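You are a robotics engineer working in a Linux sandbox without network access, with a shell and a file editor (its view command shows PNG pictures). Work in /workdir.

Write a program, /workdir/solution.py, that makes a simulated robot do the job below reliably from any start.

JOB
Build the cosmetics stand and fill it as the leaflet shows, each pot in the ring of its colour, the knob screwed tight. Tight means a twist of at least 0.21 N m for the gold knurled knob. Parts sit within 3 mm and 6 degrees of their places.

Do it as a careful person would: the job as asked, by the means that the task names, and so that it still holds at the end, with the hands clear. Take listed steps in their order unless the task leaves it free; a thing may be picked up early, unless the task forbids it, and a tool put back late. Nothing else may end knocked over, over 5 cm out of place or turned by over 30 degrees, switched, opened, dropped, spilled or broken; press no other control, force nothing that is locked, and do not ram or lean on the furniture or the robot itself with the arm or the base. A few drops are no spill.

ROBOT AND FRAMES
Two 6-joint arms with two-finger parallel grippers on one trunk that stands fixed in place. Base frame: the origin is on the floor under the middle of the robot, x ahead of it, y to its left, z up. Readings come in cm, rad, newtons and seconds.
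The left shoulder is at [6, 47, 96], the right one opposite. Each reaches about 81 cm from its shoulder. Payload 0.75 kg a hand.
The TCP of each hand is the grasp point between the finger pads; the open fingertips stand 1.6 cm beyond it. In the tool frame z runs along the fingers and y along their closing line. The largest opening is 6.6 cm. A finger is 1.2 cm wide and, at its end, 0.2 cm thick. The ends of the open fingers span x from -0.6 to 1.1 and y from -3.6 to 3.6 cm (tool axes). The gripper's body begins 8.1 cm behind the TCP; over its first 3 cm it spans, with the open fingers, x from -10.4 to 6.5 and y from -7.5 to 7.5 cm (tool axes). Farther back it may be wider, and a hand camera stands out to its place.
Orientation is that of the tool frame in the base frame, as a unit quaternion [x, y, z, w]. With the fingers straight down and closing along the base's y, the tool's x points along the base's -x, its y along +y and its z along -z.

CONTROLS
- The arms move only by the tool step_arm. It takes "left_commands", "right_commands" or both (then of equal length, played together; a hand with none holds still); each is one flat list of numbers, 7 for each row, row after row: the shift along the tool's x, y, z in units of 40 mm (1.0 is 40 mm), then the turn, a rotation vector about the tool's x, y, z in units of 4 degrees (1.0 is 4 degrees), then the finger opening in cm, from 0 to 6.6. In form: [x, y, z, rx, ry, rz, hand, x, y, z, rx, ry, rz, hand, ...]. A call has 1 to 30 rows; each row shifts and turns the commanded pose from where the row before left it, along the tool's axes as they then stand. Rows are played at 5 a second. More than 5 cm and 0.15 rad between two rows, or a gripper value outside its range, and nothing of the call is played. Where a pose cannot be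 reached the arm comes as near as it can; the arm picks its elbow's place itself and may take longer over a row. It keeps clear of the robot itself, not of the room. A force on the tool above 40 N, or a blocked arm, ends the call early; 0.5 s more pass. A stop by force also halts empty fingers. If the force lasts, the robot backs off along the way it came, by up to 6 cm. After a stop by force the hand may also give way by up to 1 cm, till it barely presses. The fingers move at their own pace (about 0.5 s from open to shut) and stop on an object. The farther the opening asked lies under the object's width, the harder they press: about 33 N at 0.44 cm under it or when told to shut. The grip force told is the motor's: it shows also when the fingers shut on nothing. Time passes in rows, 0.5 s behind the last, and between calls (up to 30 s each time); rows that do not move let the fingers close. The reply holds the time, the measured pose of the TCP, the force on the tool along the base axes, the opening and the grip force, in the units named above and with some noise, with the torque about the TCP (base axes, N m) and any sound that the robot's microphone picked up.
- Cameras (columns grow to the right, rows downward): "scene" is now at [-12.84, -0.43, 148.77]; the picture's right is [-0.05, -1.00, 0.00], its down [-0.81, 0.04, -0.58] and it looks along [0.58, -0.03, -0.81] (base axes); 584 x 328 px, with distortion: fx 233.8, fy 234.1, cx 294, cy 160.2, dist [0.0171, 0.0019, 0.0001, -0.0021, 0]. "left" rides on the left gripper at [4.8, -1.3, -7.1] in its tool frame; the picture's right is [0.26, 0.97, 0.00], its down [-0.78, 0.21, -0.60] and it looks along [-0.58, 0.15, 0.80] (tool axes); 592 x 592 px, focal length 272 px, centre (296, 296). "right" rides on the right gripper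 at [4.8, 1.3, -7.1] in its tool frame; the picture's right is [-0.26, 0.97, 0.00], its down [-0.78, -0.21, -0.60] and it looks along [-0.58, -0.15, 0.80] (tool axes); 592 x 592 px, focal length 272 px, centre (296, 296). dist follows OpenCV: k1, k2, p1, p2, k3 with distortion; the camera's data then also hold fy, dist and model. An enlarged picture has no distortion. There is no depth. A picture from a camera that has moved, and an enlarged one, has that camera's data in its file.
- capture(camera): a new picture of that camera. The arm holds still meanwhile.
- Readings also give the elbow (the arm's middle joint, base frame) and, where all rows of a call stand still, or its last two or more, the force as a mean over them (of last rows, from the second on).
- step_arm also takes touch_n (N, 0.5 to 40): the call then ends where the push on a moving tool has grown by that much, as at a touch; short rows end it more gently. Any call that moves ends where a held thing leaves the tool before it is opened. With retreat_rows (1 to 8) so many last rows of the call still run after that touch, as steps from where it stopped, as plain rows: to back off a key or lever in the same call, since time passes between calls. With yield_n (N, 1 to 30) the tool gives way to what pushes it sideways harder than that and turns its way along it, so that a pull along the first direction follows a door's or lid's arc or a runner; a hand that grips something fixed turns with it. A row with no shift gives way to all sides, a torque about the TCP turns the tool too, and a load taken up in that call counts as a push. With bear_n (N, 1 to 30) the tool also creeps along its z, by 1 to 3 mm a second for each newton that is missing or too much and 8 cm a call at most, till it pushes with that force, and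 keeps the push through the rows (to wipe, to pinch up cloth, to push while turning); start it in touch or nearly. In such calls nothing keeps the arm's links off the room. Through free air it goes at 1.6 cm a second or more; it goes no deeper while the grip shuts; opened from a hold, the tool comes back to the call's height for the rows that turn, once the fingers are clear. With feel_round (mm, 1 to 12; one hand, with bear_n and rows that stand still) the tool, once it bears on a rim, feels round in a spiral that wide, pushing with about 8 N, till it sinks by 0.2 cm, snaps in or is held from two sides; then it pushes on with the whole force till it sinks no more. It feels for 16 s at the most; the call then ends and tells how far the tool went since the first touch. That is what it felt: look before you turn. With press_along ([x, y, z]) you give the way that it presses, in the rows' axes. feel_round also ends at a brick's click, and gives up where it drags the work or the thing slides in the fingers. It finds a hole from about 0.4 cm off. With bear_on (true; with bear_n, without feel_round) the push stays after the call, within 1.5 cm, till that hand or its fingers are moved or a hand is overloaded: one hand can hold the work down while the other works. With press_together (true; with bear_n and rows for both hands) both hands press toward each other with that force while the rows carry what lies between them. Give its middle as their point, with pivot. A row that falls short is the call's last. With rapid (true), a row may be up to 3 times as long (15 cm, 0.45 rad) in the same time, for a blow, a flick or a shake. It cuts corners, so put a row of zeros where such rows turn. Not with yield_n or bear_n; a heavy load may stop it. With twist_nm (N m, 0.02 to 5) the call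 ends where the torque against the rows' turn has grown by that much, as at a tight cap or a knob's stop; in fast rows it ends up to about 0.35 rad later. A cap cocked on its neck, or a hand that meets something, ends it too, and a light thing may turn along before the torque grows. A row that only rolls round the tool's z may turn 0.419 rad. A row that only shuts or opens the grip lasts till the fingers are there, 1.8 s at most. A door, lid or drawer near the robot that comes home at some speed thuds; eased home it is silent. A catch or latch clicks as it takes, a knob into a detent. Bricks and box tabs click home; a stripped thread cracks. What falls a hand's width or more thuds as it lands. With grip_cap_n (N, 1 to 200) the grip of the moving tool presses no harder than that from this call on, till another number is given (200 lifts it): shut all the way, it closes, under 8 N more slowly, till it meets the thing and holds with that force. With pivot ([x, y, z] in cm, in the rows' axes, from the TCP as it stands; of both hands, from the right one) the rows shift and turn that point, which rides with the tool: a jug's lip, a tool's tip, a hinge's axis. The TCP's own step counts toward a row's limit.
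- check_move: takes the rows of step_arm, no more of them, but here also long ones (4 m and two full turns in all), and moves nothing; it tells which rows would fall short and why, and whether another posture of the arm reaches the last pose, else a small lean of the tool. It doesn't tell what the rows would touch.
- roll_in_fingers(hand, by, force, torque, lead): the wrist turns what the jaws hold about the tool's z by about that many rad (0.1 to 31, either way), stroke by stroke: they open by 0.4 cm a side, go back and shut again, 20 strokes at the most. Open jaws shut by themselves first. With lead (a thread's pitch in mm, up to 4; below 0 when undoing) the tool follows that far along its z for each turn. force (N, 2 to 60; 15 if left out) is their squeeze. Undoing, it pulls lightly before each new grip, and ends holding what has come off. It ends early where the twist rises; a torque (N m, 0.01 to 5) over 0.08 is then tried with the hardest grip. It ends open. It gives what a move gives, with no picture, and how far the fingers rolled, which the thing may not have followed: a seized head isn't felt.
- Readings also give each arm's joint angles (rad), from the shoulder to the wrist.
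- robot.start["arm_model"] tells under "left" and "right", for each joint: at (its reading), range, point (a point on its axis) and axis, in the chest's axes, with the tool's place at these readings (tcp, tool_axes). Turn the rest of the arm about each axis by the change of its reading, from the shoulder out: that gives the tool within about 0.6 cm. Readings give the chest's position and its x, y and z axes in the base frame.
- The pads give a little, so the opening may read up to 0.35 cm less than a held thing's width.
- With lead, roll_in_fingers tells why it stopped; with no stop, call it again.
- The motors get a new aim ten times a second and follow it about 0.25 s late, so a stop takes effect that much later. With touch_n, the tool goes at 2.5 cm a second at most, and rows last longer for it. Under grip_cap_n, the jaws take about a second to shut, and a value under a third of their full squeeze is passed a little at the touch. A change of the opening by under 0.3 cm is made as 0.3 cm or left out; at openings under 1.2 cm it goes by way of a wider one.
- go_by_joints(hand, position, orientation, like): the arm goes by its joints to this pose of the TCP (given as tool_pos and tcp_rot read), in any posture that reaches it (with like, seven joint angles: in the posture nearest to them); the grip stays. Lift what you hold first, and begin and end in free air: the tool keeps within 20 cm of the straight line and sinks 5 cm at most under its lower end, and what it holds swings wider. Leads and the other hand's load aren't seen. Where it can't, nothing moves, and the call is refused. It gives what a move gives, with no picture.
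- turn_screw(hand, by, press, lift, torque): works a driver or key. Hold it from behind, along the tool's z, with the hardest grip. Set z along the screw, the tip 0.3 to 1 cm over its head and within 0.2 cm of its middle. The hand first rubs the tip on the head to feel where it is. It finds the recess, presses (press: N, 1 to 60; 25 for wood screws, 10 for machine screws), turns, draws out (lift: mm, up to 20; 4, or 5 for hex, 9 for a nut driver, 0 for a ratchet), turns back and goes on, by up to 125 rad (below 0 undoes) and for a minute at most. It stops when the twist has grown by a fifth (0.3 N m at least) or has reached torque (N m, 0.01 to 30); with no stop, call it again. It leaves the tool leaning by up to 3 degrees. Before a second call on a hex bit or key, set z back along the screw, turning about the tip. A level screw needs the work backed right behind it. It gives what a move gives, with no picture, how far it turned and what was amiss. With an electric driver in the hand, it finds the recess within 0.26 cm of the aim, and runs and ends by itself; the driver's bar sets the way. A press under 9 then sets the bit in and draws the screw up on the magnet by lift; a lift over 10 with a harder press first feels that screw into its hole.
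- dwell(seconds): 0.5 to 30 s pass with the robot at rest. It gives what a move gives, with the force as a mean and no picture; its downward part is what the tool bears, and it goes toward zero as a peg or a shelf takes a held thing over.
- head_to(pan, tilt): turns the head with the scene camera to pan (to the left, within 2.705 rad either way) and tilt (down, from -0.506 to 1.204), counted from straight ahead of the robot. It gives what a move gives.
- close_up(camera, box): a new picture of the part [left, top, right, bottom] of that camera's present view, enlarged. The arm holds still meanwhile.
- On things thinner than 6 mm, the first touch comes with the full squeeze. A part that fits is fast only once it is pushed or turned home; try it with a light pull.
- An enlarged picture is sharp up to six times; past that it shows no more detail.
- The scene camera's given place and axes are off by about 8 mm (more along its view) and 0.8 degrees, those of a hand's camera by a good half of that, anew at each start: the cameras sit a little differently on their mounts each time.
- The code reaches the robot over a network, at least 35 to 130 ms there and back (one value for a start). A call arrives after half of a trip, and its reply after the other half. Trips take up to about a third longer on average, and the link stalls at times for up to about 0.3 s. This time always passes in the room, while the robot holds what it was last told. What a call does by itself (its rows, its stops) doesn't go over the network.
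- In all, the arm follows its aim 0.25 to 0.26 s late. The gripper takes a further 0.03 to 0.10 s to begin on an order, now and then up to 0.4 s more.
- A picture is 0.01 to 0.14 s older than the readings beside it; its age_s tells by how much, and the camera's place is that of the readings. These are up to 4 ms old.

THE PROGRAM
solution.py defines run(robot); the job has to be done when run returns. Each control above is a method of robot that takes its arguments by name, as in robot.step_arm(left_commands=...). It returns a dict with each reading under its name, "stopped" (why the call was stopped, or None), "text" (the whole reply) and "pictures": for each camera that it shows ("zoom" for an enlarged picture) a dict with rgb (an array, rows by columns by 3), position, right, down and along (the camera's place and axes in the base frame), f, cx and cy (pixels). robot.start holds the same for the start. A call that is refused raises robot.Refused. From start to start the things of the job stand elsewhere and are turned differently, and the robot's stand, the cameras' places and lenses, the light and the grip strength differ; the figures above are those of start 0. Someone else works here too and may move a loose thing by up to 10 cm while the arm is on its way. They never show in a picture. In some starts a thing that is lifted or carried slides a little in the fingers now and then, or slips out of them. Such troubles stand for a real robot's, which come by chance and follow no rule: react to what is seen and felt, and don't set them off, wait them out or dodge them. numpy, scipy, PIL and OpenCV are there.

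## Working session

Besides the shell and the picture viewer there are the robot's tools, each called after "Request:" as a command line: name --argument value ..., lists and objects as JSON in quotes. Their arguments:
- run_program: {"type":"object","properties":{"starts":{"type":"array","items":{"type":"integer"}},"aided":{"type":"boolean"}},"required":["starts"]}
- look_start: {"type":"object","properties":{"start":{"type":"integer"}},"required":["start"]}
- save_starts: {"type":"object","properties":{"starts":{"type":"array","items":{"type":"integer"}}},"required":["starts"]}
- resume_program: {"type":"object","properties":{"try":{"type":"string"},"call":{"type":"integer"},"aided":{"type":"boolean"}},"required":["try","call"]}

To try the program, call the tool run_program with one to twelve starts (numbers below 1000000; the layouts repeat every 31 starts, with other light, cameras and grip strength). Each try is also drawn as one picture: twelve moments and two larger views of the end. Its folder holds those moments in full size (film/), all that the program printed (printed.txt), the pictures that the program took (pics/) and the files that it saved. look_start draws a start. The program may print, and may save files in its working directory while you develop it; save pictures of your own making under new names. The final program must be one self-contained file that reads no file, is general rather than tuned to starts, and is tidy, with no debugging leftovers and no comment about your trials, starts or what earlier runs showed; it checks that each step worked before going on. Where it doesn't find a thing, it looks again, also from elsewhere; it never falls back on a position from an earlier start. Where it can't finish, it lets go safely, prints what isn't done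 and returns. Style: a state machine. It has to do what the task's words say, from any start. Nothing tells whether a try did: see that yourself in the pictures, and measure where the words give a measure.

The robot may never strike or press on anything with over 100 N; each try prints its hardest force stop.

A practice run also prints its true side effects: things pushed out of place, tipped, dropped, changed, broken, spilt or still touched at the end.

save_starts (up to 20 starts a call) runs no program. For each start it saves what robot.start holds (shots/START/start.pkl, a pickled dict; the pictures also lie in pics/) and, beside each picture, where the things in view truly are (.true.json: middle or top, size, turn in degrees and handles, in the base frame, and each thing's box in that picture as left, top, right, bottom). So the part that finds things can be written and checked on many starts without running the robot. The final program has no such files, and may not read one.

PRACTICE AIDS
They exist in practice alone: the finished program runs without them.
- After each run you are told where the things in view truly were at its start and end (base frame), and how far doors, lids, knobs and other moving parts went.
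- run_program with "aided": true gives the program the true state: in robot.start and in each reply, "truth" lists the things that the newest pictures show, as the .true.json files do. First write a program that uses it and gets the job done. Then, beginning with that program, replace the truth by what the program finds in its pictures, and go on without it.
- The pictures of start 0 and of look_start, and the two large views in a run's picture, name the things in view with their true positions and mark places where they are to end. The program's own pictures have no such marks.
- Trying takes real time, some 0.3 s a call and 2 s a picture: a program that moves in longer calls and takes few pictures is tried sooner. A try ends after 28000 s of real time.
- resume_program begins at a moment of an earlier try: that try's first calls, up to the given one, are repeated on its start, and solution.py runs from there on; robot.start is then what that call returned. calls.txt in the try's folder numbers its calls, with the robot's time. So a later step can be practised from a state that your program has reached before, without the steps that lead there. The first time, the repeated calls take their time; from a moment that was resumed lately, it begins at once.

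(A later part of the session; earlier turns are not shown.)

Request:
run_program --starts '[78,79,81,83,84,85,86,87,88,89,90,96]'

```text
start 78: the program ran to its end; ended at 1413 s after 1061 calls; force stops 0; side effects: none; picture: runs/057_start78/film.png
truly, at the start (base frame, cm): cream stand foot middle [48.0, 0.8, 85.3], turned -90.0 degrees; grooved cream column middle [31.7, 1.4, 78.5], turned -155.0 degrees; small green pot middle [40.8, -22.2, 77.1], turned -30.0 degrees; pink divider middle [55.0, -14.2, 78.0], turned 0.0 degrees; red lipstick middle [53.3, -41.2, 77.6], turned -1.0 degrees; small blue pot middle [39.4, -37.8, 77.1], turned -69.0 degrees; pink divider middle [55.0, -18.2, 78.0], turned 0.0 degrees; red lipstick middle [46.8, -41.8, 77.6], turned 167.0 degrees; small yellow pot middle [31.9, -12.4, 77.1], turned -113.0 degrees; pink divider middle [55.0, -22.2, 78.0], turned 0.0 degrees; red lipstick middle [51.4, -36.6, 78.6], turned 78.0 degrees; small purple pot middle [58.7, -40.4, 76.6], turned -123.0 degrees; pink divider middle [55.0, -26.2, 78.0], turned 0.0 degrees; red lipstick middle [36.7, -44.2, 77.6], turned -47.0 degrees; cream lipstick tray middle [56.7, 35.4, 76.3], turned 98.0 degrees; gold spacer middle [56.5, 16.6, 78.3], turned 56.0 degrees
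truly, at the end (base frame, cm): cream stand foot middle [38.9, -11.3, 85.3], turned -72.0 degrees; grooved cream column middle [38.9, -11.3, 79.5], turned -162.0 degrees; small green pot middle [44.0, -13.8, 78.1], turned -101.0 degrees; pink divider middle [43.8, -9.7, 79.0], turned -162.0 degrees; red lipstick middle [34.5, -9.1, 87.1], turned -73.0 degrees; small blue pot middle [41.5, -6.2, 78.1], turned -113.0 degrees; pink divider middle [40.5, -16.2, 79.0], turned 108.0 degrees; red lipstick middle [36.8, -15.8, 87.1], turned 52.0 degrees; small yellow pot middle [33.8, -8.7, 78.1], turned -125.0 degrees; pink divider middle [37.3, -6.4, 79.0], turned -71.0 degrees; red lipstick middle [43.4, -13.4, 87.1], turned 140.0 degrees; small purple pot middle [36.3, -16.4, 78.1], turned -119.0 degrees; pink divider middle [34.1, -12.9, 79.0], turned 18.0 degrees; red lipstick middle [41.1, -6.8, 87.1], turned 149.0 degrees; cream lipstick tray middle [38.9, -11.3, 84.3], turned 109.0 degrees; gold spacer middle [38.9, -11.3, 88.9], turned 33.0 degrees
pick: the left arm stopped: stopped in row 6 (left hand): the held thing left the tool; the commanded pose is now the measured one
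done

start 79: the program ran to its end; ended at 1612 s after 1192 calls; force stops 0; side effects: none; picture: runs/057_start79/film.png
truly, at the start (base frame, cm): cream stand foot middle [53.2, -1.3, 85.3], turned 79.0 degrees; grooved cream column middle [51.8, 22.0, 78.5], turned -116.0 degrees; small green pot middle [33.9, -24.5, 76.1], turned 38.0 degrees; pink divider middle [60.0, -14.2, 78.0], turned 0.0 degrees; red lipstick middle [42.2, -35.8, 78.6], turned -41.0 degrees; small blue pot middle [54.0, -35.4, 77.1], turned -5.0 degrees; pink divider middle [60.0, -18.2, 78.0], turned 0.0 degrees; red lipstick middle [48.5, -34.3, 78.6], turned 68.0 degrees; small yellow pot middle [34.2, 10.0, 76.6], turned -180.0 degrees; pink divider middle [60.0, -22.2, 78.0], turned 0.0 degrees; red lipstick middle [54.4, -44.2, 77.6], turned -11.0 degrees; small purple pot middle [40.8, -21.1, 77.1], turned -54.0 degrees; pink divider middle [60.0, -26.2, 78.0], turned 0.0 degrees; red lipstick middle [40.4, -28.6, 78.6], turned -52.0 degrees; cream lipstick tray middle [58.8, 35.4, 76.3], turned -14.0 degrees; gold spacer middle [64.9, 14.6, 78.3], turned 8.0 degrees
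truly, at the end (base frame, cm): cream stand foot middle [44.5, -17.4, 85.3], turned -124.0 degrees; grooved cream column middle [44.5, -17.4, 79.5], turned 147.0 degrees; pink divider middle [40.2, -14.5, 79.0], turned -34.0 degrees; red lipstick middle [43.6, -12.5, 87.1], turned 165.0 degrees; pink divider middle [47.4, -13.1, 79.0], turned -124.0 degrees; red lipstick middle [45.5, -22.3, 87.1], turned 20.0 degrees; small yellow pot middle [43.4, -11.8, 78.1], turned 41.0 degrees; red lipstick middle [39.6, -18.4, 87.1], turned -16.0 degrees; small purple pot middle [38.9, -18.4, 78.1], turned 107.0 degrees; pink divider middle [41.7, -21.7, 79.0], turned 57.0 degrees; cream lipstick tray middle [44.5, -17.4, 84.3], turned -124.0 degrees; gold spacer middle [44.5, -17.4, 88.9], turned -31.0 degrees; pink top dish middle [44.5, -17.4, 93.0], turned -138.0 degrees; gold knurled knob middle [44.5, -17.4, 95.5], turned 81.0 degrees
choose: there is no way to move the spacer
done

start 81: the program ran to its end; ended at 1502 s after 1136 calls; force stops 0; side effects: none; picture: runs/057_start81/film.png
truly, at the start (base frame, cm): cream stand foot middle [48.0, 10.8, 85.3], turned -90.0 degrees; grooved cream column middle [33.6, 25.5, 78.5], turned 152.0 degrees; small green pot middle [42.4, -18.1, 77.1], turned 77.0 degrees; pink divider middle [55.0, -4.2, 78.0], turned 0.0 degrees; red lipstick middle [26.8, -23.0, 75.0], turned 84.0 degrees; small blue pot middle [41.5, -30.9, 76.1], turned 98.0 degrees; pink divider middle [55.0, -8.2, 78.0], turned 0.0 degrees; red lipstick middle [32.2, -15.6, 78.6], turned 175.0 degrees; small yellow pot middle [28.9, 10.2, 76.6], turned 24.0 degrees; pink divider middle [55.0, -12.2, 78.0], turned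 0.0 degrees; red lipstick middle [47.1, -10.5, 78.6], turned -116.0 degrees; small purple pot middle [50.9, -28.0, 77.1], turned 121.0 degrees; pink divider middle [55.0, -16.2, 78.0], turned 0.0 degrees; red lipstick middle [31.7, -10.8, 78.6], turned -43.0 degrees; cream lipstick tray middle [57.6, 44.8, 76.3], turned -37.0 degrees; gold spacer middle [27.6, 27.8, 77.3], turned 63.0 degrees
truly, at the end (base frame, cm): cream stand foot middle [37.4, 11.1, 85.3], turned -14.0 degrees; pink divider middle [36.1, 6.2, 79.0], turned 76.0 degrees; red lipstick middle [33.0, 8.6, 87.1], turned -69.0 degrees; small blue pot middle [34.5, 16.0, 78.1], turned 174.0 degrees; pink divider middle [32.3, 12.4, 79.0], turned -14.0 degrees; red lipstick middle [34.8, 15.4, 87.1], turned -168.0 degrees; small yellow pot middle [32.5, 8.2, 78.1], turned -139.0 degrees; red lipstick middle [39.8, 6.8, 87.1], turned -145.0 degrees; pink divider middle [38.6, 16.1, 79.0], turned -105.0 degrees; cream lipstick tray middle [37.3, 11.1, 84.3], turned 166.0 degrees; gold spacer middle [37.4, 11.2, 88.9], turned -171.0 degrees; pink top dish middle [37.4, 11.2, 93.0], turned 49.0 degrees; gold knurled knob middle [37.4, 11.1, 95.5], turned 114.0 degrees
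pick: the green pot is not well in the hand
done

start 83: the program ran to its end; ended at 1588 s after 1142 calls; force stops 0; side effects: none; picture: runs/057_start83/film.png
truly, at the start (base frame, cm): cream stand foot middle [49.3, -2.0, 85.3], turned -97.0 degrees; grooved cream column middle [34.3, 0.8, 78.5], turned 21.0 degrees; small green pot middle [23.7, -32.7, 76.1], turned -82.0 degrees; pink divider middle [50.0, -14.2, 78.0], turned 0.0 degrees; red lipstick middle [48.4, -41.2, 77.6], turned 62.0 degrees; small blue pot middle [30.8, -42.8, 76.0], turned 0.0 degrees; pink divider middle [50.0, -18.2, 78.0], turned 0.0 degrees; red lipstick middle [35.8, -34.5, 78.6], turned 176.0 degrees; small yellow pot middle [24.3, -14.2, 76.6], turned -32.0 degrees; pink divider middle [50.0, -22.2, 78.0], turned 0.0 degrees; red lipstick middle [49.4, -37.1, 78.6], turned -100.0 degrees; small purple pot middle [41.0, -22.9, 77.1], turned 153.0 degrees; pink divider middle [50.0, -26.2, 78.0], turned 0.0 degrees; red lipstick middle [30.5, -32.9, 78.6], turned 155.0 degrees; cream lipstick tray middle [50.3, 37.5, 76.3], turned 1.0 degrees; gold spacer middle [39.4, 12.8, 78.3], turned -94.0 degrees
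truly, at the end (base frame, cm): cream stand foot middle [32.8, 5.7, 85.3], turned 159.0 degrees; small green pot middle [27.7, 3.4, 78.1], turned 93.0 degrees; pink divider middle [28.1, 7.5, 79.0], turned -21.0 degrees; red lipstick middle [34.7, 1.1, 87.1], turned -55.0 degrees; pink divider middle [34.7, 10.5, 79.0], turned -111.0 degrees; red lipstick middle [31.0, 10.4, 87.1], turned -47.0 degrees; red lipstick middle [28.2, 3.9, 87.1], turned 69.0 degrees; small purple pot middle [30.6, 10.9, 78.1], turned 79.0 degrees; pink divider middle [31.1, 0.9, 79.0], turned 69.0 degrees; cream lipstick tray middle [32.9, 5.7, 84.3], turned 157.0 degrees; pink top dish middle [32.9, 5.7, 93.0], turned 54.0 degrees; gold knurled knob middle [32.8, 5.7, 95.5], turned 100.0 degrees
carry: the right arm stopped: stopped in row 4 (right hand): the held thing left the tool; the commanded pose is now the measured one
done

start 84: the program ran to its end; ended at 2047 s after 1455 calls; force stops 0; side effects: none; picture: runs/057_start84/film.png
truly, at the start (base frame, cm): cream stand foot middle [48.3, 5.3, 85.3], turned -87.0 degrees; grooved cream column middle [30.5, 23.2, 78.5], turned -1.0 degrees; small green pot middle [33.0, -38.6, 76.1], turned -65.0 degrees; pink divider middle [51.3, -9.5, 78.0], turned 0.0 degrees; red lipstick middle [47.8, -37.1, 77.6], turned -163.0 degrees; small blue pot middle [37.2, -25.3, 77.1], turned 66.0 degrees; pink divider middle [51.3, -13.5, 78.0], turned 0.0 degrees; red lipstick middle [55.1, -37.3, 77.6], turned 52.0 degrees; small yellow pot middle [32.1, -8.4, 77.1], turned -33.0 degrees; pink divider middle [51.3, -17.5, 78.0], turned 0.0 degrees; red lipstick middle [39.8, -31.1, 78.6], turned -21.0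 degrees; small purple pot middle [22.4, -28.8, 76.0], turned 93.0 degrees; pink divider middle [51.3, -21.5, 78.0], turned 0.0 degrees; red lipstick middle [33.1, -15.8, 78.6], turned 167.0 degrees; cream lipstick tray middle [48.1, 39.9, 76.3], turned 67.0 degrees; gold spacer middle [36.0, 18.7, 78.3], turned -118.0 degrees
truly, at the end (base frame, cm): cream stand foot middle [33.4, 7.3, 85.3], turned 127.0 degrees; small green pot middle [27.9, 8.0, 78.1], turned 93.0 degrees; pink divider middle [29.4, 4.2, 79.0], turned 38.0 degrees; red lipstick middle [32.9, 2.3, 87.1], turned 11.0 degrees; small blue pot middle [32.7, 1.6, 78.1], turned -152.0 degrees; red lipstick middle [28.5, 7.9, 87.1], turned -1.0 degrees; pink divider middle [30.3, 11.4, 79.0], turned -52.0 degrees; pink divider middle [37.7, 10.5, 79.0], turned -143.0 degrees; red lipstick middle [34.1, 12.3, 87.1], turned 160.0 degrees; cream lipstick tray middle [33.5, 7.3, 84.3], turned 128.0 degrees; pink top dish middle [33.5, 7.3, 93.0], turned -97.0 degrees; gold knurled knob middle [33.4, 7.3, 95.5], turned -162.0 degrees
pick: the purple pot is not well in the hand
carry: the left arm stopped: stopped in row 4 (left hand): the held thing left the tool; the commanded pose is now the measured one
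insert: the divider does not go in
insert: the divider does not go in
release: the divider is not in its place
done

start 85: the program ran to its end; ended at 1691 s after 1169 calls; force stops 0; side effects: none; picture: runs/057_start85/film.png
truly, at the start (base frame, cm): cream stand foot middle [43.6, 0.1, 85.3], turned -87.0 degrees; grooved cream column middle [32.1, 19.8, 78.5], turned 58.0 degrees; small green pot middle [23.5, -25.5, 76.0], turned 87.0 degrees; pink divider middle [51.6, -14.1, 78.0], turned 0.0 degrees; red lipstick middle [48.8, -37.3, 78.6], turned -4.0 degrees; small blue pot middle [42.6, -28.6, 77.1], turned -91.0 degrees; pink divider middle [51.6, -18.1, 78.0], turned 0.0 degrees; red lipstick middle [40.4, -19.4, 78.6], turned -121.0 degrees; small yellow pot middle [23.2, -4.5, 76.0], turned 91.0 degrees; pink divider middle [51.6, -22.1, 78.0], turned 0.0 degrees; red lipstick middle [51.3, -41.7, 77.6], turned 48.0 degrees; small purple pot middle [39.3, -37.3, 77.1], turned 47.0 degrees; pink divider middle [51.6, -26.1, 78.0], turned 0.0 degrees; red lipstick middle [36.1, -44.0, 77.6], turned -28.0 degrees; cream lipstick tray middle [53.8, 34.8, 76.3], turned -49.0 degrees; gold spacer middle [23.8, 11.7, 77.3], turned 150.0 degrees
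truly, at the end (base frame, cm): cream stand foot middle [35.3, -7.6, 85.3], turned -15.0 degrees; pink divider middle [36.7, -2.7, 79.0], turned -106.0 degrees; red lipstick middle [32.9, -3.3, 87.1], turned -20.0 degrees; small blue pot middle [32.5, -2.7, 78.1], turned -16.0 degrees; pink divider middle [34.0, -12.5, 79.0], turned 75.0 degrees; red lipstick middle [31.0, -10.1, 87.1], turned 153.0 degrees; small yellow pot middle [30.4, -10.4, 78.1], turned -81.0 degrees; pink divider middle [30.4, -6.2, 79.0], turned -15.0 degrees; red lipstick middle [37.8, -11.9, 87.1], turned -58.0 degrees; small purple pot middle [38.1, -12.6, 78.1], turned 49.0 degrees; pink divider middle [40.3, -9.0, 79.0], turned 165.0 degrees; red lipstick middle [39.7, -5.1, 87.1], turned -153.0 degrees; cream lipstick tray middle [35.4, -7.6, 84.3], turned 165.0 degrees; gold spacer middle [35.4, -7.6, 88.9], turned 118.0 degrees; pink top dish middle [35.4, -7.6, 93.0], turned -38.0 degrees; gold knurled knob middle [35.3, -7.6, 95.5], turned -135.0 degrees
done

start 86: the program ran to its end; ended at 1451 s after 1121 calls; force stops 0; side effects: none; picture: runs/057_start86/film.png
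truly, at the start (base frame, cm): cream stand foot middle [51.5, 19.2, 85.3], turned -89.0 degrees; grooved cream column middle [36.6, 4.3, 78.5], turned -69.0 degrees; small green pot middle [46.6, -14.7, 77.1], turned -68.0 degrees; pink divider middle [55.0, 0.8, 78.0], turned 0.0 degrees; red lipstick middle [46.4, -19.9, 78.6], turned -32.0 degrees; small blue pot middle [31.8, -8.5, 77.1], turned 47.0 degrees; pink divider middle [55.0, -3.2, 78.0], turned 0.0 degrees; red lipstick middle [59.9, -16.3, 78.6], turned 94.0 degrees; small yellow pot middle [28.6, 4.7, 76.1], turned -170.0 degrees; pink divider middle [55.0, -7.2, 78.0], turned 0.0 degrees; red lipstick middle [37.9, -13.4, 78.6], turned 78.0 degrees; small purple pot middle [55.1, -25.4, 76.1], turned -39.0 degrees; pink divider middle [55.0, -11.2, 78.0], turned 0.0 degrees; red lipstick middle [40.4, -27.2, 77.6], turned -86.0 degrees; cream lipstick tray middle [56.6, 52.0, 76.3], turned -122.0 degrees; gold spacer middle [50.1, 34.7, 78.3], turned 0.0 degrees
truly, at the end (base frame, cm): cream stand foot middle [46.4, 17.5, 85.3], turned 169.0 degrees; small green pot middle [41.7, 14.2, 78.1], turned -169.0 degrees; pink divider middle [45.4, 12.4, 79.0], turned 79.0 degrees; red lipstick middle [49.0, 13.3, 87.1], turned 177.0 degrees; pink divider middle [47.3, 22.5, 79.0], turned -101.0 degrees; red lipstick middle [42.1, 14.7, 87.1], turned 141.0 degrees; small purple pot middle [43.2, 22.1, 78.1], turned -137.0 degrees; pink divider middle [41.4, 18.4, 79.0], turned -11.0 degrees; red lipstick middle [43.6, 21.7, 87.1], turned 126.0 degrees; cream lipstick tray middle [46.3, 17.5, 84.3], turned 168.0 degrees; gold spacer middle [46.3, 17.4, 88.9], turned -161.0 degrees; pink top dish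 middle [46.3, 17.4, 93.0], turned -44.0 degrees; gold knurled knob middle [46.4, 17.5, 95.5], turned -119.0 degrees
done

start 87: the program ran to its end; ended at 1472 s after 1013 calls; force stops 0; side effects: none; picture: runs/057_start87/film.png
truly, at the start (base frame, cm): cream stand foot middle [33.2, 3.1, 85.3], turned 170.0 degrees; grooved cream column middle [32.4, 23.9, 78.5], turned -72.0 degrees; small green pot middle [49.7, -33.4, 77.1], turned -34.0 degrees; pink divider middle [52.6, -13.2, 78.0], turned 1.0 degrees; red lipstick middle [51.2, -40.4, 77.6], turned 156.0 degrees; small blue pot middle [42.1, -43.1, 76.1], turned -98.0 degrees; pink divider middle [52.6, -17.2, 78.0], turned 1.0 degrees; red lipstick middle [35.7, -44.4, 77.6], turned 58.0 degrees; small yellow pot middle [48.2, 11.5, 77.1], turned 162.0 degrees; pink divider middle [52.7, -21.2, 78.0], turned 1.0 degrees; red lipstick middle [29.7, -29.9, 78.6], turned 10.0 degrees; small purple pot middle [29.7, -36.4, 77.1], turned 72.0 degrees; pink divider middle [52.7, -25.2, 78.0], turned 1.0 degrees; red lipstick middle [38.9, -36.8, 78.6], turned 49.0 degrees; cream lipstick tray middle [50.4, 31.8, 76.3], turned -89.0 degrees; gold spacer middle [23.9, 18.4, 77.3], turned 129.0 degrees
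truly, at the end (base frame, cm): cream stand foot middle [33.8, 4.4, 85.3], turned 41.0 degrees; pink divider middle [30.4, 8.3, 79.0], turned -48.0 degrees; red lipstick middle [28.9, 4.4, 87.1], turned 77.0 degrees; small blue pot middle [28.2, 4.8, 78.1], turned 64.0 degrees; pink divider middle [37.7, 7.9, 79.0], turned -138.0 degrees; red lipstick middle [33.8, 9.5, 87.1], turned -106.0 degrees; small yellow pot middle [33.5, -1.2, 78.1], turned -22.0 degrees; pink divider middle [30.0, 1.1, 79.0], turned 41.0 degrees; pink divider middle [37.2, 0.6, 79.0], turned 131.0 degrees; red lipstick middle [33.9, -0.6, 87.1], turned -56.0 degrees; cream lipstick tray middle [33.8, 4.4, 84.3], turned 135.0 degrees; pink top dish middle [33.9, 4.4, 93.0], turned -47.0 degrees; gold knurled knob middle [33.8, 4.4, 95.5], turned -106.0 degrees
done

start 88: the program ran to its end; ended at 1308 s after 981 calls; force stops 0; side effects: none; picture: runs/057_start88/film.png
truly, at the start (base frame, cm): cream stand foot middle [47.3, -1.9, 85.3], turned -1.0 degrees; grooved cream column middle [27.9, -1.0, 78.5], turned 60.0 degrees; small green pot middle [31.8, -20.9, 77.1], turned -12.0 degrees; pink divider middle [50.0, -14.2, 78.0], turned 0.0 degrees; red lipstick middle [32.7, -30.5, 78.6], turned 89.0 degrees; small blue pot middle [24.0, -20.1, 76.1], turned 89.0 degrees; pink divider middle [50.0, -18.2, 78.0], turned 0.0 degrees; red lipstick middle [28.6, -34.3, 78.6], turned -90.0 degrees; small yellow pot middle [24.2, 17.1, 76.6], turned 51.0 degrees; pink divider middle [50.0, -22.2, 78.0], turned 0.0 degrees; red lipstick middle [32.5, -37.1, 78.6], turned 46.0 degrees; small purple pot middle [41.4, -33.9, 77.1], turned -141.0 degrees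; pink divider middle [50.0, -26.2, 78.0], turned 0.0 degrees; red lipstick middle [32.6, -44.4, 77.6], turned -137.0 degrees; cream lipstick tray middle [51.7, 33.5, 76.3], turned -28.0 degrees; gold spacer middle [34.2, 19.3, 78.3], turned -163.0 degrees
truly, at the end (base frame, cm): cream stand foot middle [31.9, 2.4, 85.3], turned -159.0 degrees; small green pot middle [29.6, -2.9, 78.1], turned 129.0 degrees; pink divider middle [30.1, 7.1, 79.0], turned -69.0 degrees; red lipstick middle [27.4, 4.5, 87.1], turned -119.0 degrees; small blue pot middle [37.2, 0.0, 78.1], turned 95.0 degrees; red lipstick middle [29.7, -2.2, 87.1], turned 64.0 degrees; pink divider middle [33.8, -2.4, 79.0], turned 111.0 degrees; red lipstick middle [34.0, 6.9, 87.1], turned 75.0 degrees; small purple pot middle [26.8, 4.7, 78.1], turned -14.0 degrees; pink divider middle [27.1, 0.5, 79.0], turned 21.0 degrees; cream lipstick tray middle [31.9, 2.4, 84.3], turned 19.0 degrees; pink top dish middle [31.9, 2.4, 93.0], turned -45.0 degrees; white knob washer middle [31.9, 2.4, 94.0], turned -69.0 degrees; gold knurled knob middle [31.9, 2.4, 95.5], turned 64.0 degrees
done

start 89: the program ran to its end; ended at 1483 s after 1093 calls; force stops 1, the hardest at 40 N; side effects: none; picture: runs/057_start89/film.png
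truly, at the start (base frame, cm): cream stand foot middle [48.0, 0.8, 85.3], turned -90.0 degrees; grooved cream column middle [59.5, 18.5, 78.5], turned 83.0 degrees; small green pot middle [58.6, -41.4, 76.1], turned -32.0 degrees; pink divider middle [55.0, -14.2, 78.0], turned 0.0 degrees; red lipstick middle [41.1, -44.3, 77.6], turned -33.0 degrees; small blue pot middle [35.2, -40.3, 76.1], turned -161.0 degrees; pink divider middle [55.0, -18.2, 78.0], turned 0.0 degrees; red lipstick middle [31.2, -22.9, 78.6], turned -104.0 degrees; small yellow pot middle [29.0, -9.6, 76.6], turned -136.0 degrees; pink divider middle [55.0, -22.2, 78.0], turned 0.0 degrees; red lipstick middle [43.9, -32.1, 78.6], turned -105.0 degrees; small purple pot middle [26.4, -28.7, 76.0], turned -88.0 degrees; pink divider middle [55.0, -26.2, 78.0], turned 0.0 degrees; red lipstick middle [46.1, -43.4, 77.6], turned -118.0 degrees; cream lipstick tray middle [59.1, 34.0, 76.3], turned -162.0 degrees; gold spacer middle [26.8, 24.5, 77.3], turned 68.0 degrees
truly, at the end (base frame, cm): cream stand foot middle [36.8, -9.5, 85.3], turned 0.0 degrees; grooved cream column middle [36.7, -9.5, 79.5], turned -90.0 degrees; small green pot middle [40.8, -5.4, 78.1], turned 162.0 degrees; pink divider middle [36.8, -4.3, 79.0], turned -90.0 degrees; red lipstick middle [40.2, -5.9, 87.1], turned 131.0 degrees; small blue pot middle [32.8, -5.5, 78.1], turned -151.0 degrees; pink divider middle [41.9, -9.5, 79.0], turned -180.0 degrees; red lipstick middle [33.1, -6.0, 87.1], turned 44.0 degrees; small yellow pot middle [32.8, -13.5, 78.1], turned 147.0 degrees; pink divider middle [31.5, -9.5, 79.0], turned 0.0 degrees; red lipstick middle [33.2, -13.0, 87.1], turned 151.0 degrees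; small purple pot middle [40.8, -13.5, 78.1], turned -135.0 degrees; pink divider middle [36.8, -14.6, 79.0], turned 90.0 degrees; red lipstick middle [40.3, -13.0, 87.1], turned 138.0 degrees; cream lipstick tray middle [36.7, -9.5, 84.3], turned 91.0 degrees; gold spacer middle [36.7, -9.5, 88.9], turned -81.0 degrees
pick: the left arm stopped: stopped in row 3 (left hand): the force on the tool passed its limit at 40 N (the readings are from after the stop); the commanded pose is now the measured one
pick: the hand does not get to the purple pot
done

start 90: the program ran to its end; ended at 1598 s after 1189 calls; force stops 0; side effects: none; picture: runs/057_start90/film.png
truly, at the start (base frame, cm): cream stand foot middle [51.5, 0.6, 85.3], turned -34.0 degrees; grooved cream column middle [32.8, -9.0, 78.5], turned 121.0 degrees; small green pot middle [38.5, -43.4, 76.1], turned 94.0 degrees; pink divider middle [55.0, -14.2, 78.0], turned 0.0 degrees; red lipstick middle [44.1, -21.5, 78.6], turned -38.0 degrees; small blue pot middle [59.3, -44.8, 76.1], turned 61.0 degrees; pink divider middle [55.0, -18.2, 78.0], turned 0.0 degrees; red lipstick middle [50.2, -30.9, 78.6], turned -124.0 degrees; small yellow pot middle [38.9, 18.0, 77.1], turned -42.0 degrees; pink divider middle [55.0, -22.2, 78.0], turned 0.0 degrees; red lipstick middle [33.2, -31.8, 78.6], turned 6.0 degrees; small purple pot middle [60.5, -31.0, 77.1], turned -118.0 degrees; pink divider middle [55.0, -26.2, 78.0], turned 0.0 degrees; red lipstick middle [43.5, -37.1, 78.6], turned 126.0 degrees; cream lipstick tray middle [60.2, 36.2, 76.3], turned 119.0 degrees; gold spacer middle [34.3, 4.2, 78.3], turned -124.0 degrees
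truly, at the end (base frame, cm): cream stand foot middle [37.2, -11.5, 85.3], turned 75.0 degrees; grooved cream column middle [37.2, -11.5, 79.5], turned 166.0 degrees; small green pot middle [34.5, -6.5, 78.1], turned 168.0 degrees; pink divider middle [38.5, -6.5, 79.0], turned -105.0 degrees; red lipstick middle [41.4, -8.7, 87.1], turned -23.0 degrees; small blue pot middle [32.3, -14.3, 78.1], turned -118.0 degrees; pink divider middle [42.2, -12.7, 79.0], turned 165.0 degrees; red lipstick middle [34.4, -7.3, 87.1], turned -123.0 degrees; small yellow pot middle [40.1, -16.3, 78.1], turned -41.0 degrees; pink divider middle [32.3, -10.1, 79.0], turned -16.0 degrees; red lipstick middle [33.0, -14.2, 87.1], turned -109.0 degrees; small purple pot middle [42.1, -8.6, 78.1], turned 61.0 degrees; pink divider middle [35.9, -16.4, 79.0], turned 75.0 degrees; red lipstick middle [40.0, -15.6, 87.1], turned -2.0 degrees; cream lipstick tray middle [37.2, -11.5, 84.3], turned -11.0 degrees; gold spacer middle [37.2, -11.5, 88.9], turned -33.0 degrees
done

start 96: the program ran to its end; ended at 1305 s after 986 calls; force stops 0; side effects: none; picture: runs/057_start96/film.png
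truly, at the start (base frame, cm): cream stand foot middle [38.0, 5.8, 85.3], turned -90.0 degrees; grooved cream column middle [23.8, 4.8, 78.5], turned 49.0 degrees; small green pot middle [47.8, -28.8, 77.1], turned -162.0 degrees; pink divider middle [45.0, -9.2, 78.0], turned 0.0 degrees; red lipstick middle [27.5, -37.1, 77.6], turned 8.0 degrees; small blue pot middle [39.6, -37.2, 76.1], turned -156.0 degrees; pink divider middle [45.0, -13.2, 78.0], turned 0.0 degrees; red lipstick middle [33.0, -38.1, 77.6], turned 129.0 degrees; small yellow pot middle [51.5, 5.3, 77.1], turned 155.0 degrees; pink divider middle [45.0, -17.2, 78.0], turned 0.0 degrees; red lipstick middle [49.8, -39.7, 77.6], turned -65.0 degrees; small purple pot middle [22.4, -19.6, 77.1], turned -135.0 degrees; pink divider middle [45.0, -21.2, 78.0], turned 0.0 degrees; red lipstick middle [34.1, -20.6, 78.6], turned 32.0 degrees; cream lipstick tray middle [48.8, 41.3, 76.3], turned -67.0 degrees; gold spacer middle [40.2, 19.6, 78.3], turned -124.0 degrees
truly, at the end (base frame, cm): cream stand foot middle [35.1, 7.6, 85.3], turned 0.0 degrees; pink divider middle [35.1, 12.7, 79.0], turned -89.0 degrees; small blue pot middle [31.1, 11.6, 78.1], turned -126.0 degrees; red lipstick middle [31.6, 11.1, 87.1], turned -68.0 degrees; small yellow pot middle [31.2, 3.4, 78.1], turned -159.0 degrees; pink divider middle [30.0, 7.5, 79.0], turned 1.0 degrees; pink divider middle [35.2, 2.4, 79.0], turned 91.0 degrees; red lipstick middle [31.7, 4.0, 87.1], turned 153.0 degrees; cream lipstick tray middle [35.2, 7.6, 84.3], turned 1.0 degrees; pink top dish middle [35.1, 7.6, 93.0], turned 93.0 degrees; gold knurled knob middle [35.1, 7.6, 95.5], turned 11.0 degrees
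done
```

```bash
cd /workdir; for s in 78 79 81 83 84 85 86 87 88 89 90 96; do echo "== $s: $(grep -c '^LINE_UP' runs/057_start$s/trace.txt) line-ups; $(grep -A40 '^TIGHTEN' runs/057_start$s/trace.txt | grep roll | tail -3 | sed 's/.*twist \([-0-9.]*\).*/\1/' | tr '\n' ' ')"; grep TROUBLE runs/057_start$s/trace.txt | cut -c1-150; done; cat dev/q55.py | head -40
```

```text
== 78: 19 line-ups; 0.34 0.29 0.32 
  TROUBLE the left arm stopped: stopped in row 6 (left hand): the held thing left the tool; the commanded pose is now the measured one
== 79: 18 line-ups; 0.17 -0.01 0.04 
  TROUBLE there is no way to move the spacer
== 81: 18 line-ups; 0.24 0.34 0.44 
  TROUBLE the green pot is not well in the hand
== 83: 20 line-ups; 0.27 0.35 0.4 
  TROUBLE the right arm stopped: stopped in row 4 (right hand): the held thing left the tool; the commanded pose is now the measured one
== 84: 27 line-ups; 0.29 0.34 0.35 
  TROUBLE the purple pot is not well in the hand
  TROUBLE the left arm stopped: stopped in row 4 (left hand): the held thing left the tool; the commanded pose is now the measured one
  TROUBLE the divider does not go in
  TROUBLE the divider does not go in
  TROUBLE the divider is not in its place
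== 85: 18 line-ups; 0.28 0.32 0.34 
== 86: 18 line-ups; 0.29 0.45 0.45 
== 87: 23 line-ups; 0.28 0.32 0.36 
== 88: 18 line-ups; 0.25 0.33 0.38 
== 89: 19 line-ups; 0.3 0.36 0.42 
  TROUBLE the left arm stopped: stopped in row 3 (left hand): the force on the tool passed its limit at 40 N (the readings are from after the stop); t
  TROUBLE the hand does not get to the purple pot
== 90: 18 line-ups; 0.22 0.34 0.42 
== 96: 18 line-ups; 0.31 0.35 0.33 
import glob,re,sys
for r in sorted(glob.glob('/workdir/runs/056_*')+glob.glob('/workdir/runs/052_*')+glob.glob('/workdir/runs/049_*')):
    t=open(r+'/trace.txt').read(); out=[]
    for seg in re.split(r'\n(?=PICK|HAUL|PUSH)',t):
        h=seg.split('\n')[0]
        for name in sys.argv[1:]:
            if h.startswith('PICK') and (' %s '%name) in h and 'ASIDE' not in h and 'INSERT' in seg:
                ins=seg[seg.index('INSERT'):]; lu=seg[seg.index('LINE_UP'):seg.index('INSERT')]
                n=re.findall(r'foot m([\d.]+) n(\d+)',lu)
                rel=seg[seg.index('RELEASE'):] if 'RELEASE' in seg else ''
                f=re.findall(r'fit\d+ (\w+)(?: pot)? m([\d.]+) n(\d+) moved (\[[^\]]*\])',rel)
                g=[x for x in re.findall(r'foot m([\d.]+) n(\d+) moved (\[[^\]]*\])',ins.split('RELEASE')[0]) if int(x[1])>60]
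                out.append('%s %s seen%s feels%d tries%d mv%s | %s%s'%(name,re.search(r' ([lr]\d+) cost',h)[1],n[-1][1],ins.count('feel c'),seg.count('INSERT'),g[0][2] if g else '',' '.join('%s'%m+(mv if k<2 else '') for k,(a,m,c,mv) in enumerate(f[:3])),' NOT' if 'not in its' in rel else ''))
    for o in out: print(r[14:],o.replace(', ',' ').replace('0.','.'))
```

View /workdir/runs/057_start78/film.png

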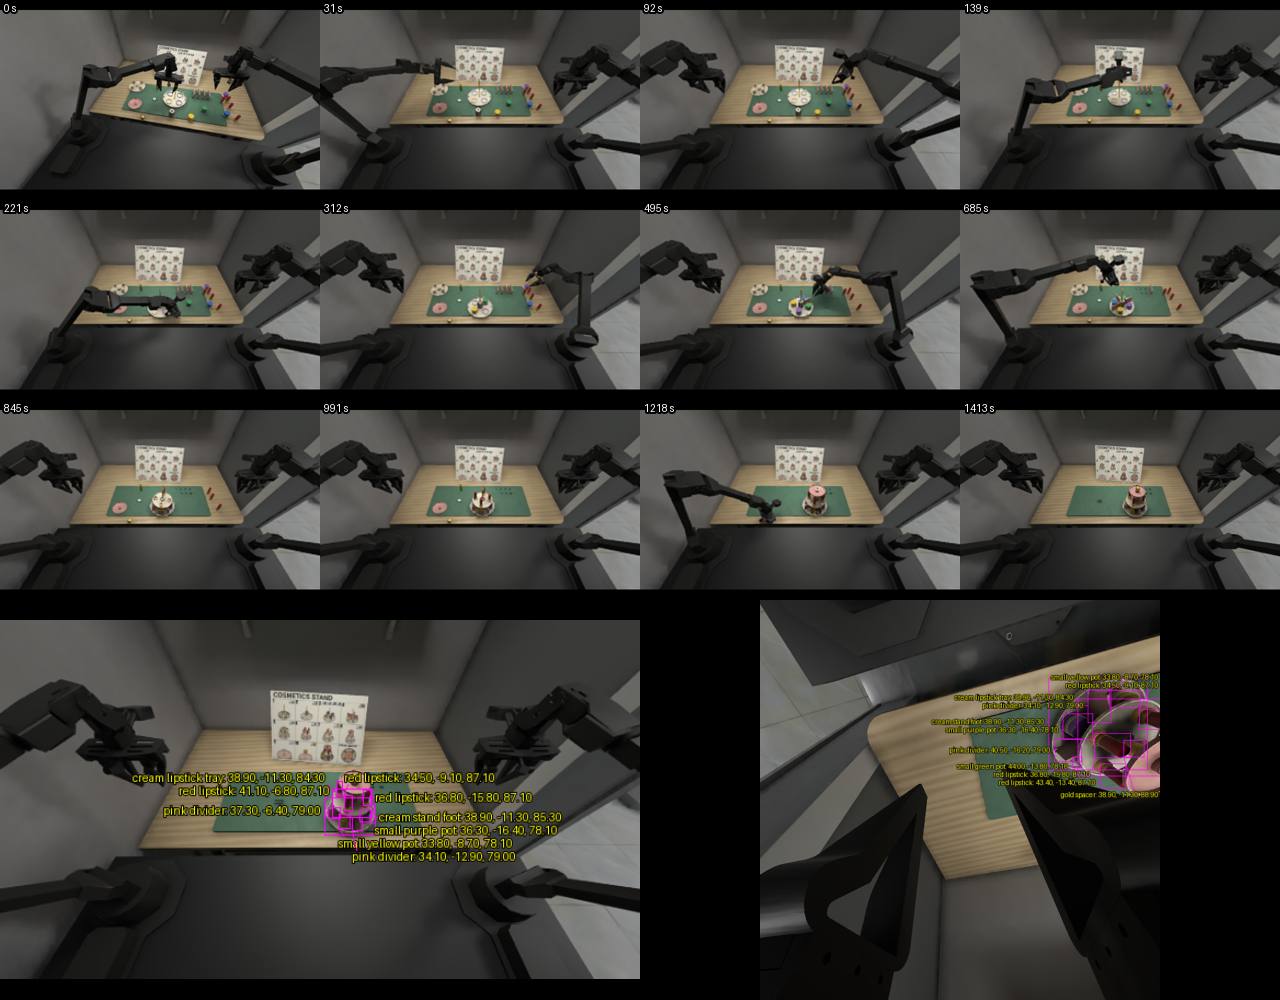

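```bash
cd /workdir && awk '/^SCREW/{p=1} p' runs/057_start79/trace.txt | cut -c1-190 | tail -110
```

```text
SCREW c1098 t1456 real2531 
   roll c1099 t1460 2.7 {'twist_nm': 0.2, 'bear_n': 4} True q 2.72 twist 0.06 F [8.0, 6.0, 8.0] h 0.53 
   glide c1100 [0.0, 0.0, 0.5] got [-0.03, -0.03, 0.01] F [2.0, 2.0, -7.0] w 2.77 rel goal [0.25, 0.13, 0.53] [5.0, 1.0, -0.0]
   grip 6.6 -> 6.59 0.0 tool moved [-0.2, -0.19, -0.07]
   roll c1102 t1466 -2.7 {} True q -2.66 twist -0.04 F [-9.0, -8.0, -2.0] h  
   fit322 foot m0.75 n1404 moved [-0.07, -0.18, -0.0] [0.1, -0.1, -1.1] doubt mm [0.11, 0.17, 0.06]
   fit323 knob m0.67 n501 moved [0.02, -0.07, 0.12] [0.0, 0.0, 0.0] doubt mm [0.06, 0.03, 0.11]
   settle True rounds 2 miss [0.04, 0.03, -0.01] [-0.0, 0.3, -0.2]
   grip 0.0 -> 2.9 25.2 tool moved [0.02, 0.07, -0.03]
SCREW c1107 t1472 real2571 
   roll c1108 t1475 2.7 {'twist_nm': 0.2} True q 2.72 twist 0.03 F [3.0, 1.0, 3.0] h 0.44 
   grip 6.6 -> 6.61 0.1 tool moved [-0.01, -0.01, -0.01]
   roll c1110 t1479 -2.7 {} True q -2.65 twist -0.01 F [5.0, 5.0, 4.0] h  
   fit324 foot m0.76 n1410 moved [-0.01, 0.01, 0.01] [0.0, -0.0, -0.1] doubt mm [0.11, 0.16, 0.06]
   fit325 knob m0.64 n498 moved [0.01, -0.07, 0.1] [0.0, 0.0, 0.0] doubt mm [0.07, 0.03, 0.12]
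   glide c1113 [0.0, 0.0, 0.38] got [-0.09, 0.02, 0.07] F [-6.0, -5.0, -4.0] w 6.61 
   grip 0.0 -> 2.79 25.0 tool moved [-0.03, 0.07, 0.11]
SCREW c1114 t1483 real2599 
   roll c1115 t1488 2.7 {'twist_nm': 0.2, 'bear_n': 4} True q 2.72 twist 0.05 F [5.0, 3.0, 10.0] h 0.29 
   glide c1116 [0.0, 0.0, 0.5] got [-0.01, -0.0, 0.0] F [-5.0, -4.0, -0.0] w 2.77 rel goal [-0.03, 0.03, 0.29] [0.6, -1.2, 0.0]
   grip 6.6 -> 6.57 0.0 tool moved [-0.08, -0.06, 0.0]
   roll c1118 t1494 -2.7 {} True q -2.65 twist 0.02 F [-3.0, -4.0, -0.0] h  
   fit326 foot m0.76 n1391 moved [-0.0, -0.02, -0.0] [0.0, 0.0, -0.1] doubt mm [0.11, 0.16, 0.06]
   fit327 knob m0.64 n497 moved [0.02, -0.05, 0.16] [0.0, 0.0, 0.0] doubt mm [0.07, 0.03, 0.12]
   glide c1121 [0.0, 0.0, 0.44] got [-0.1, 0.04, 0.14] F [-7.0, -7.0, -3.0] w 6.57 
   grip 0.0 -> 2.9 24.6 tool moved [-0.03, 0.1, 0.01]
SCREW c1122 t1498 real2631 
   roll c1123 t1501 2.7 {'twist_nm': 0.2} True q 2.73 twist 0.07 F [1.0, -0.0, 2.0] h 0.37 
   grip 6.6 -> 6.61 0.1 tool moved [0.08, 0.11, 0.03]
   roll c1125 t1505 -2.7 {} True q -2.66 twist -0.01 F [2.0, 1.0, 0.0] h  
   fit328 foot m0.77 n1436 moved [-0.09, -0.22, 0.01] [0.2, 0.0, -3.6] doubt mm [0.11, 0.16, 0.06]
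   fit329 knob m0.63 n496 moved [0.01, 0.02, -0.03] [0.0, 0.0, 0.0] doubt mm [0.07, 0.03, 0.13]
   glide c1128 [0.0, 0.0, 0.22] got [-0.01, 0.06, -0.03] F [-4.0, -3.0, -3.0] w 6.61 
   grip 0.0 -> 2.79 24.8 tool moved [-0.03, -0.05, 0.09]
SCREW c1129 t1509 real2656 
   roll c1130 t1513 2.7 {'twist_nm': 0.2} True q 2.73 twist 0.05 F [0.0, -1.0, 1.0] h 0.45 
   grip 6.6 -> 6.57 0.1 tool moved [-0.06, 0.01, 0.02]
   roll c1132 t1517 -2.7 {} True q -2.65 twist 0.01 F [-1.0, -1.0, -1.0] h  
   fit330 foot m0.77 n1403 moved [-0.02, 0.02, 0.01] [0.0, 0.0, -0.1] doubt mm [0.11, 0.16, 0.06]
   fit331 knob m0.64 n487 moved [0.0, 0.02, -0.22] [0.0, 0.0, 0.0] doubt mm [0.07, 0.03, 0.14]
   grip 0.0 -> 2.9 24.9 tool moved [0.09, -0.05, -0.05]
SCREW c1135 t1519 real2677 
   roll c1137 t1532 2.7 {'twist_nm': 0.12} True q 2.73 twist 0.07 F [-5.0, -5.0, -1.0] h 0.07 
   grip 6.6 -> 6.59 0.0 tool moved [-0.02, 0.03, 0.01]
   roll c1139 t1537 -2.7 {} True q -2.65 twist -0.02 F [3.0, 4.0, 1.0] h  
   fit332 foot m0.76 n1377 moved [0.04, -0.0, -0.02] [0.1, 0.0, -0.1] doubt mm [0.11, 0.16, 0.06]
   fit333 knob m0.61 n493 moved [0.0, 0.05, 0.06] [0.0, 0.0, 0.0] doubt mm [0.07, 0.03, 0.14]
   grip 0.0 -> 2.86 25.3 tool moved [0.06, -0.05, -0.03]
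SCREW c1142 t1539 real2739 
   roll c1144 t1556 2.7 {'twist_nm': 0.12} True q 2.74 twist 0.05 F [2.0, 0.0, 0.0] h 0.07 
   grip 6.6 -> 6.55 0.0 tool moved [-0.04, 0.06, -0.02]
   roll c1146 t1560 -2.7 {} True q -2.65 twist -0.01 F [6.0, 5.0, 2.0] h  
   fit334 foot m0.75 n1366 moved [-0.04, -0.03, -0.01] [0.0, -0.0, -0.6] doubt mm [0.11, 0.16, 0.06]
   fit335 knob m0.65 n488 moved [-0.0, 0.05, -0.05] [0.0, 0.0, 0.0] doubt mm [0.07, 0.03, 0.14]
   glide c1149 [0.0, 0.0, -0.25] got [0.06, 0.13, -0.01] F [6.0, 5.0, 2.0] w 6.55 
   grip 0.0 -> 2.86 24.3 tool moved [0.09, -0.22, -0.02]
SCREW c1150 t1563 real2817 
   roll c1151 t1573 2.7 {'twist_nm': 0.12} False q -0.11 twist -0.12 F [7.0, 6.0, 5.0] h -0.1 stopped in row 29 (right hand): the torque grew by the amount asked; the commanded pose is now t
   grip 6.6 -> 6.61 0.0 tool moved [0.03, -0.05, -0.0]
   roll c1153 t1575 0.0 {} True q 0.01 twist -0.0 F [-1.0, 0.0, -1.0] h  
   fit336 foot m0.74 n1415 moved [0.07, 0.11, -0.03] [-0.0, 0.1, -0.6] doubt mm [0.12, 0.15, 0.06]
   fit337 knob m0.64 n484 moved [-0.02, 0.05, 0.1] [0.0, 0.0, 0.0] doubt mm [0.07, 0.04, 0.13]
   grip 0.0 -> 2.86 25.2 tool moved [0.02, 0.01, -0.01]
TIGHTEN c1156 t1578 real2861 
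   roll c1157 t1579 0.04 {} True q 0.03 twist 0.22 F [-3.0, -4.0, 0.0] h -0.02 
   roll c1158 t1580 0.08 {} True q 0.07 twist 0.21 F [-3.0, -4.0, -0.0] h -0.02 
   roll c1159 t1581 0.12 {} True q 0.11 twist 0.25 F [4.0, 4.0, 4.0] h -0.03 
   roll c1160 t1582 0.16 {} True q 0.15 twist 0.26 F [5.0, 4.0, 4.0] h -0.03 
   roll c1161 t1583 0.2 {} True q 0.19 twist 0.19 F [4.0, 3.0, 4.0] h -0.03 
   roll c1162 t1584 0.24 {} True q 0.23 twist 0.28 F [-1.0, -1.0, 1.0] h -0.02 
   roll c1163 t1585 0.28 {} True q 0.28 twist 0.11 F [4.0, 3.0, 4.0] h -0.02 
   roll c1164 t1586 0.32 {} True q 0.33 twist 0.09 F [6.0, 7.0, 7.0] h -0.03 
   roll c1165 t1587 0.36 {} True q 0.36 twist 0.15 F [-0.0, 0.0, 4.0] h -0.02 
   roll c1166 t1588 0.4 {} True q 0.41 twist 0.11 F [-1.0, 2.0, 2.0] h -0.02 
   roll c1167 t1589 0.44 {} True q 0.43 twist 0.18 F [-1.0, -0.0, 3.0] h -0.03 
   roll c1168 t1590 0.48 {} True q 0.47 twist 0.22 F [1.0, 3.0, 1.0] h -0.04 
   roll c1169 t1591 0.52 {} True q 0.51 twist 0.23 F [-5.0, -3.0, -0.0] h -0.04 
   roll c1170 t1592 0.56 {} True q 0.56 twist 0.11 F [-6.0, -2.0, -0.0] h -0.04 
   roll c1171 t1592 0.6 {} True q 0.58 twist 0.28 F [-7.0, -3.0, 0.0] h -0.04 
   roll c1172 t1594 0.64 {} True q 0.63 twist 0.23 F [-9.0, -6.0, -1.0] h -0.04 
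   roll c1173 t1595 0.68 {} True q 0.7 twist -0.03 F [-3.0, 1.0, 3.0] h -0.04 
   roll c1174 t1596 0.72 {} True q 0.73 twist 0.05 F [-3.0, 0.0, 1.0] h -0.03 
   roll c1175 t1598 0.76 {} True q 0.77 twist 0.03 F [-9.0, -5.0, -0.0] h -0.02 
   roll c1176 t1599 0.8 {} True q 0.81 twist 0.06 F [-11.0, -7.0, 0.0] h -0.03 
   roll c1177 t1600 0.84 {} True q 0.84 twist 0.11 F [-3.0, 2.0, 2.0] h -0.03 
   roll c1178 t1600 0.88 {} True q 0.88 twist 0.11 F [-13.0, -7.0, -0.0] h -0.02 
   roll c1179 t1601 0.92 {} True q 0.92 twist 0.17 F [1.0, 4.0, 3.0] h -0.04 
   roll c1180 t1603 0.96 {} False q 0.97 twist -0.01 F [3.0, 3.0, 2.0] h -0.02 stopped in row 2 (right hand): the held thing left the tool; the commanded pose is now the measured one
   roll c1181 t1604 1.0 {} True q 1.02 twist 0.04 F [-1.0, -0.0, -1.0] h -0.02 
RELEASE c1181 t1604 real2951 
   grip 4.6 -> 4.64 0.1 tool moved [0.0, 0.0, 0.0]
   glide c1183 [0.02, 0.28, 7.69] got [-0.05, 0.31, 7.89] F [-12.0, -10.0, -7.0] w 4.64 
   fit338 foot m0.74 n1824 moved [1.03, 0.14, -0.02] [0.1, 0.0, -0.4] doubt mm [0.13, 0.12, 0.09]
   fit339 knob m0.72 n345 moved [1.02, 0.17, -0.01] [-0.4, -0.0, -0.0] doubt mm [0.15, 0.1, 0.37]
   fit340 knob m0.73 n353 moved [-0.01, 0.05, -0.0] [-0.3, -0.0, -0.0] doubt mm [0.12, 0.08, 0.27]
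SURVEY c1185 t1607 real2956 
FINISH c1192 t1611 real2963 
END c1192 t1611 real2963
```

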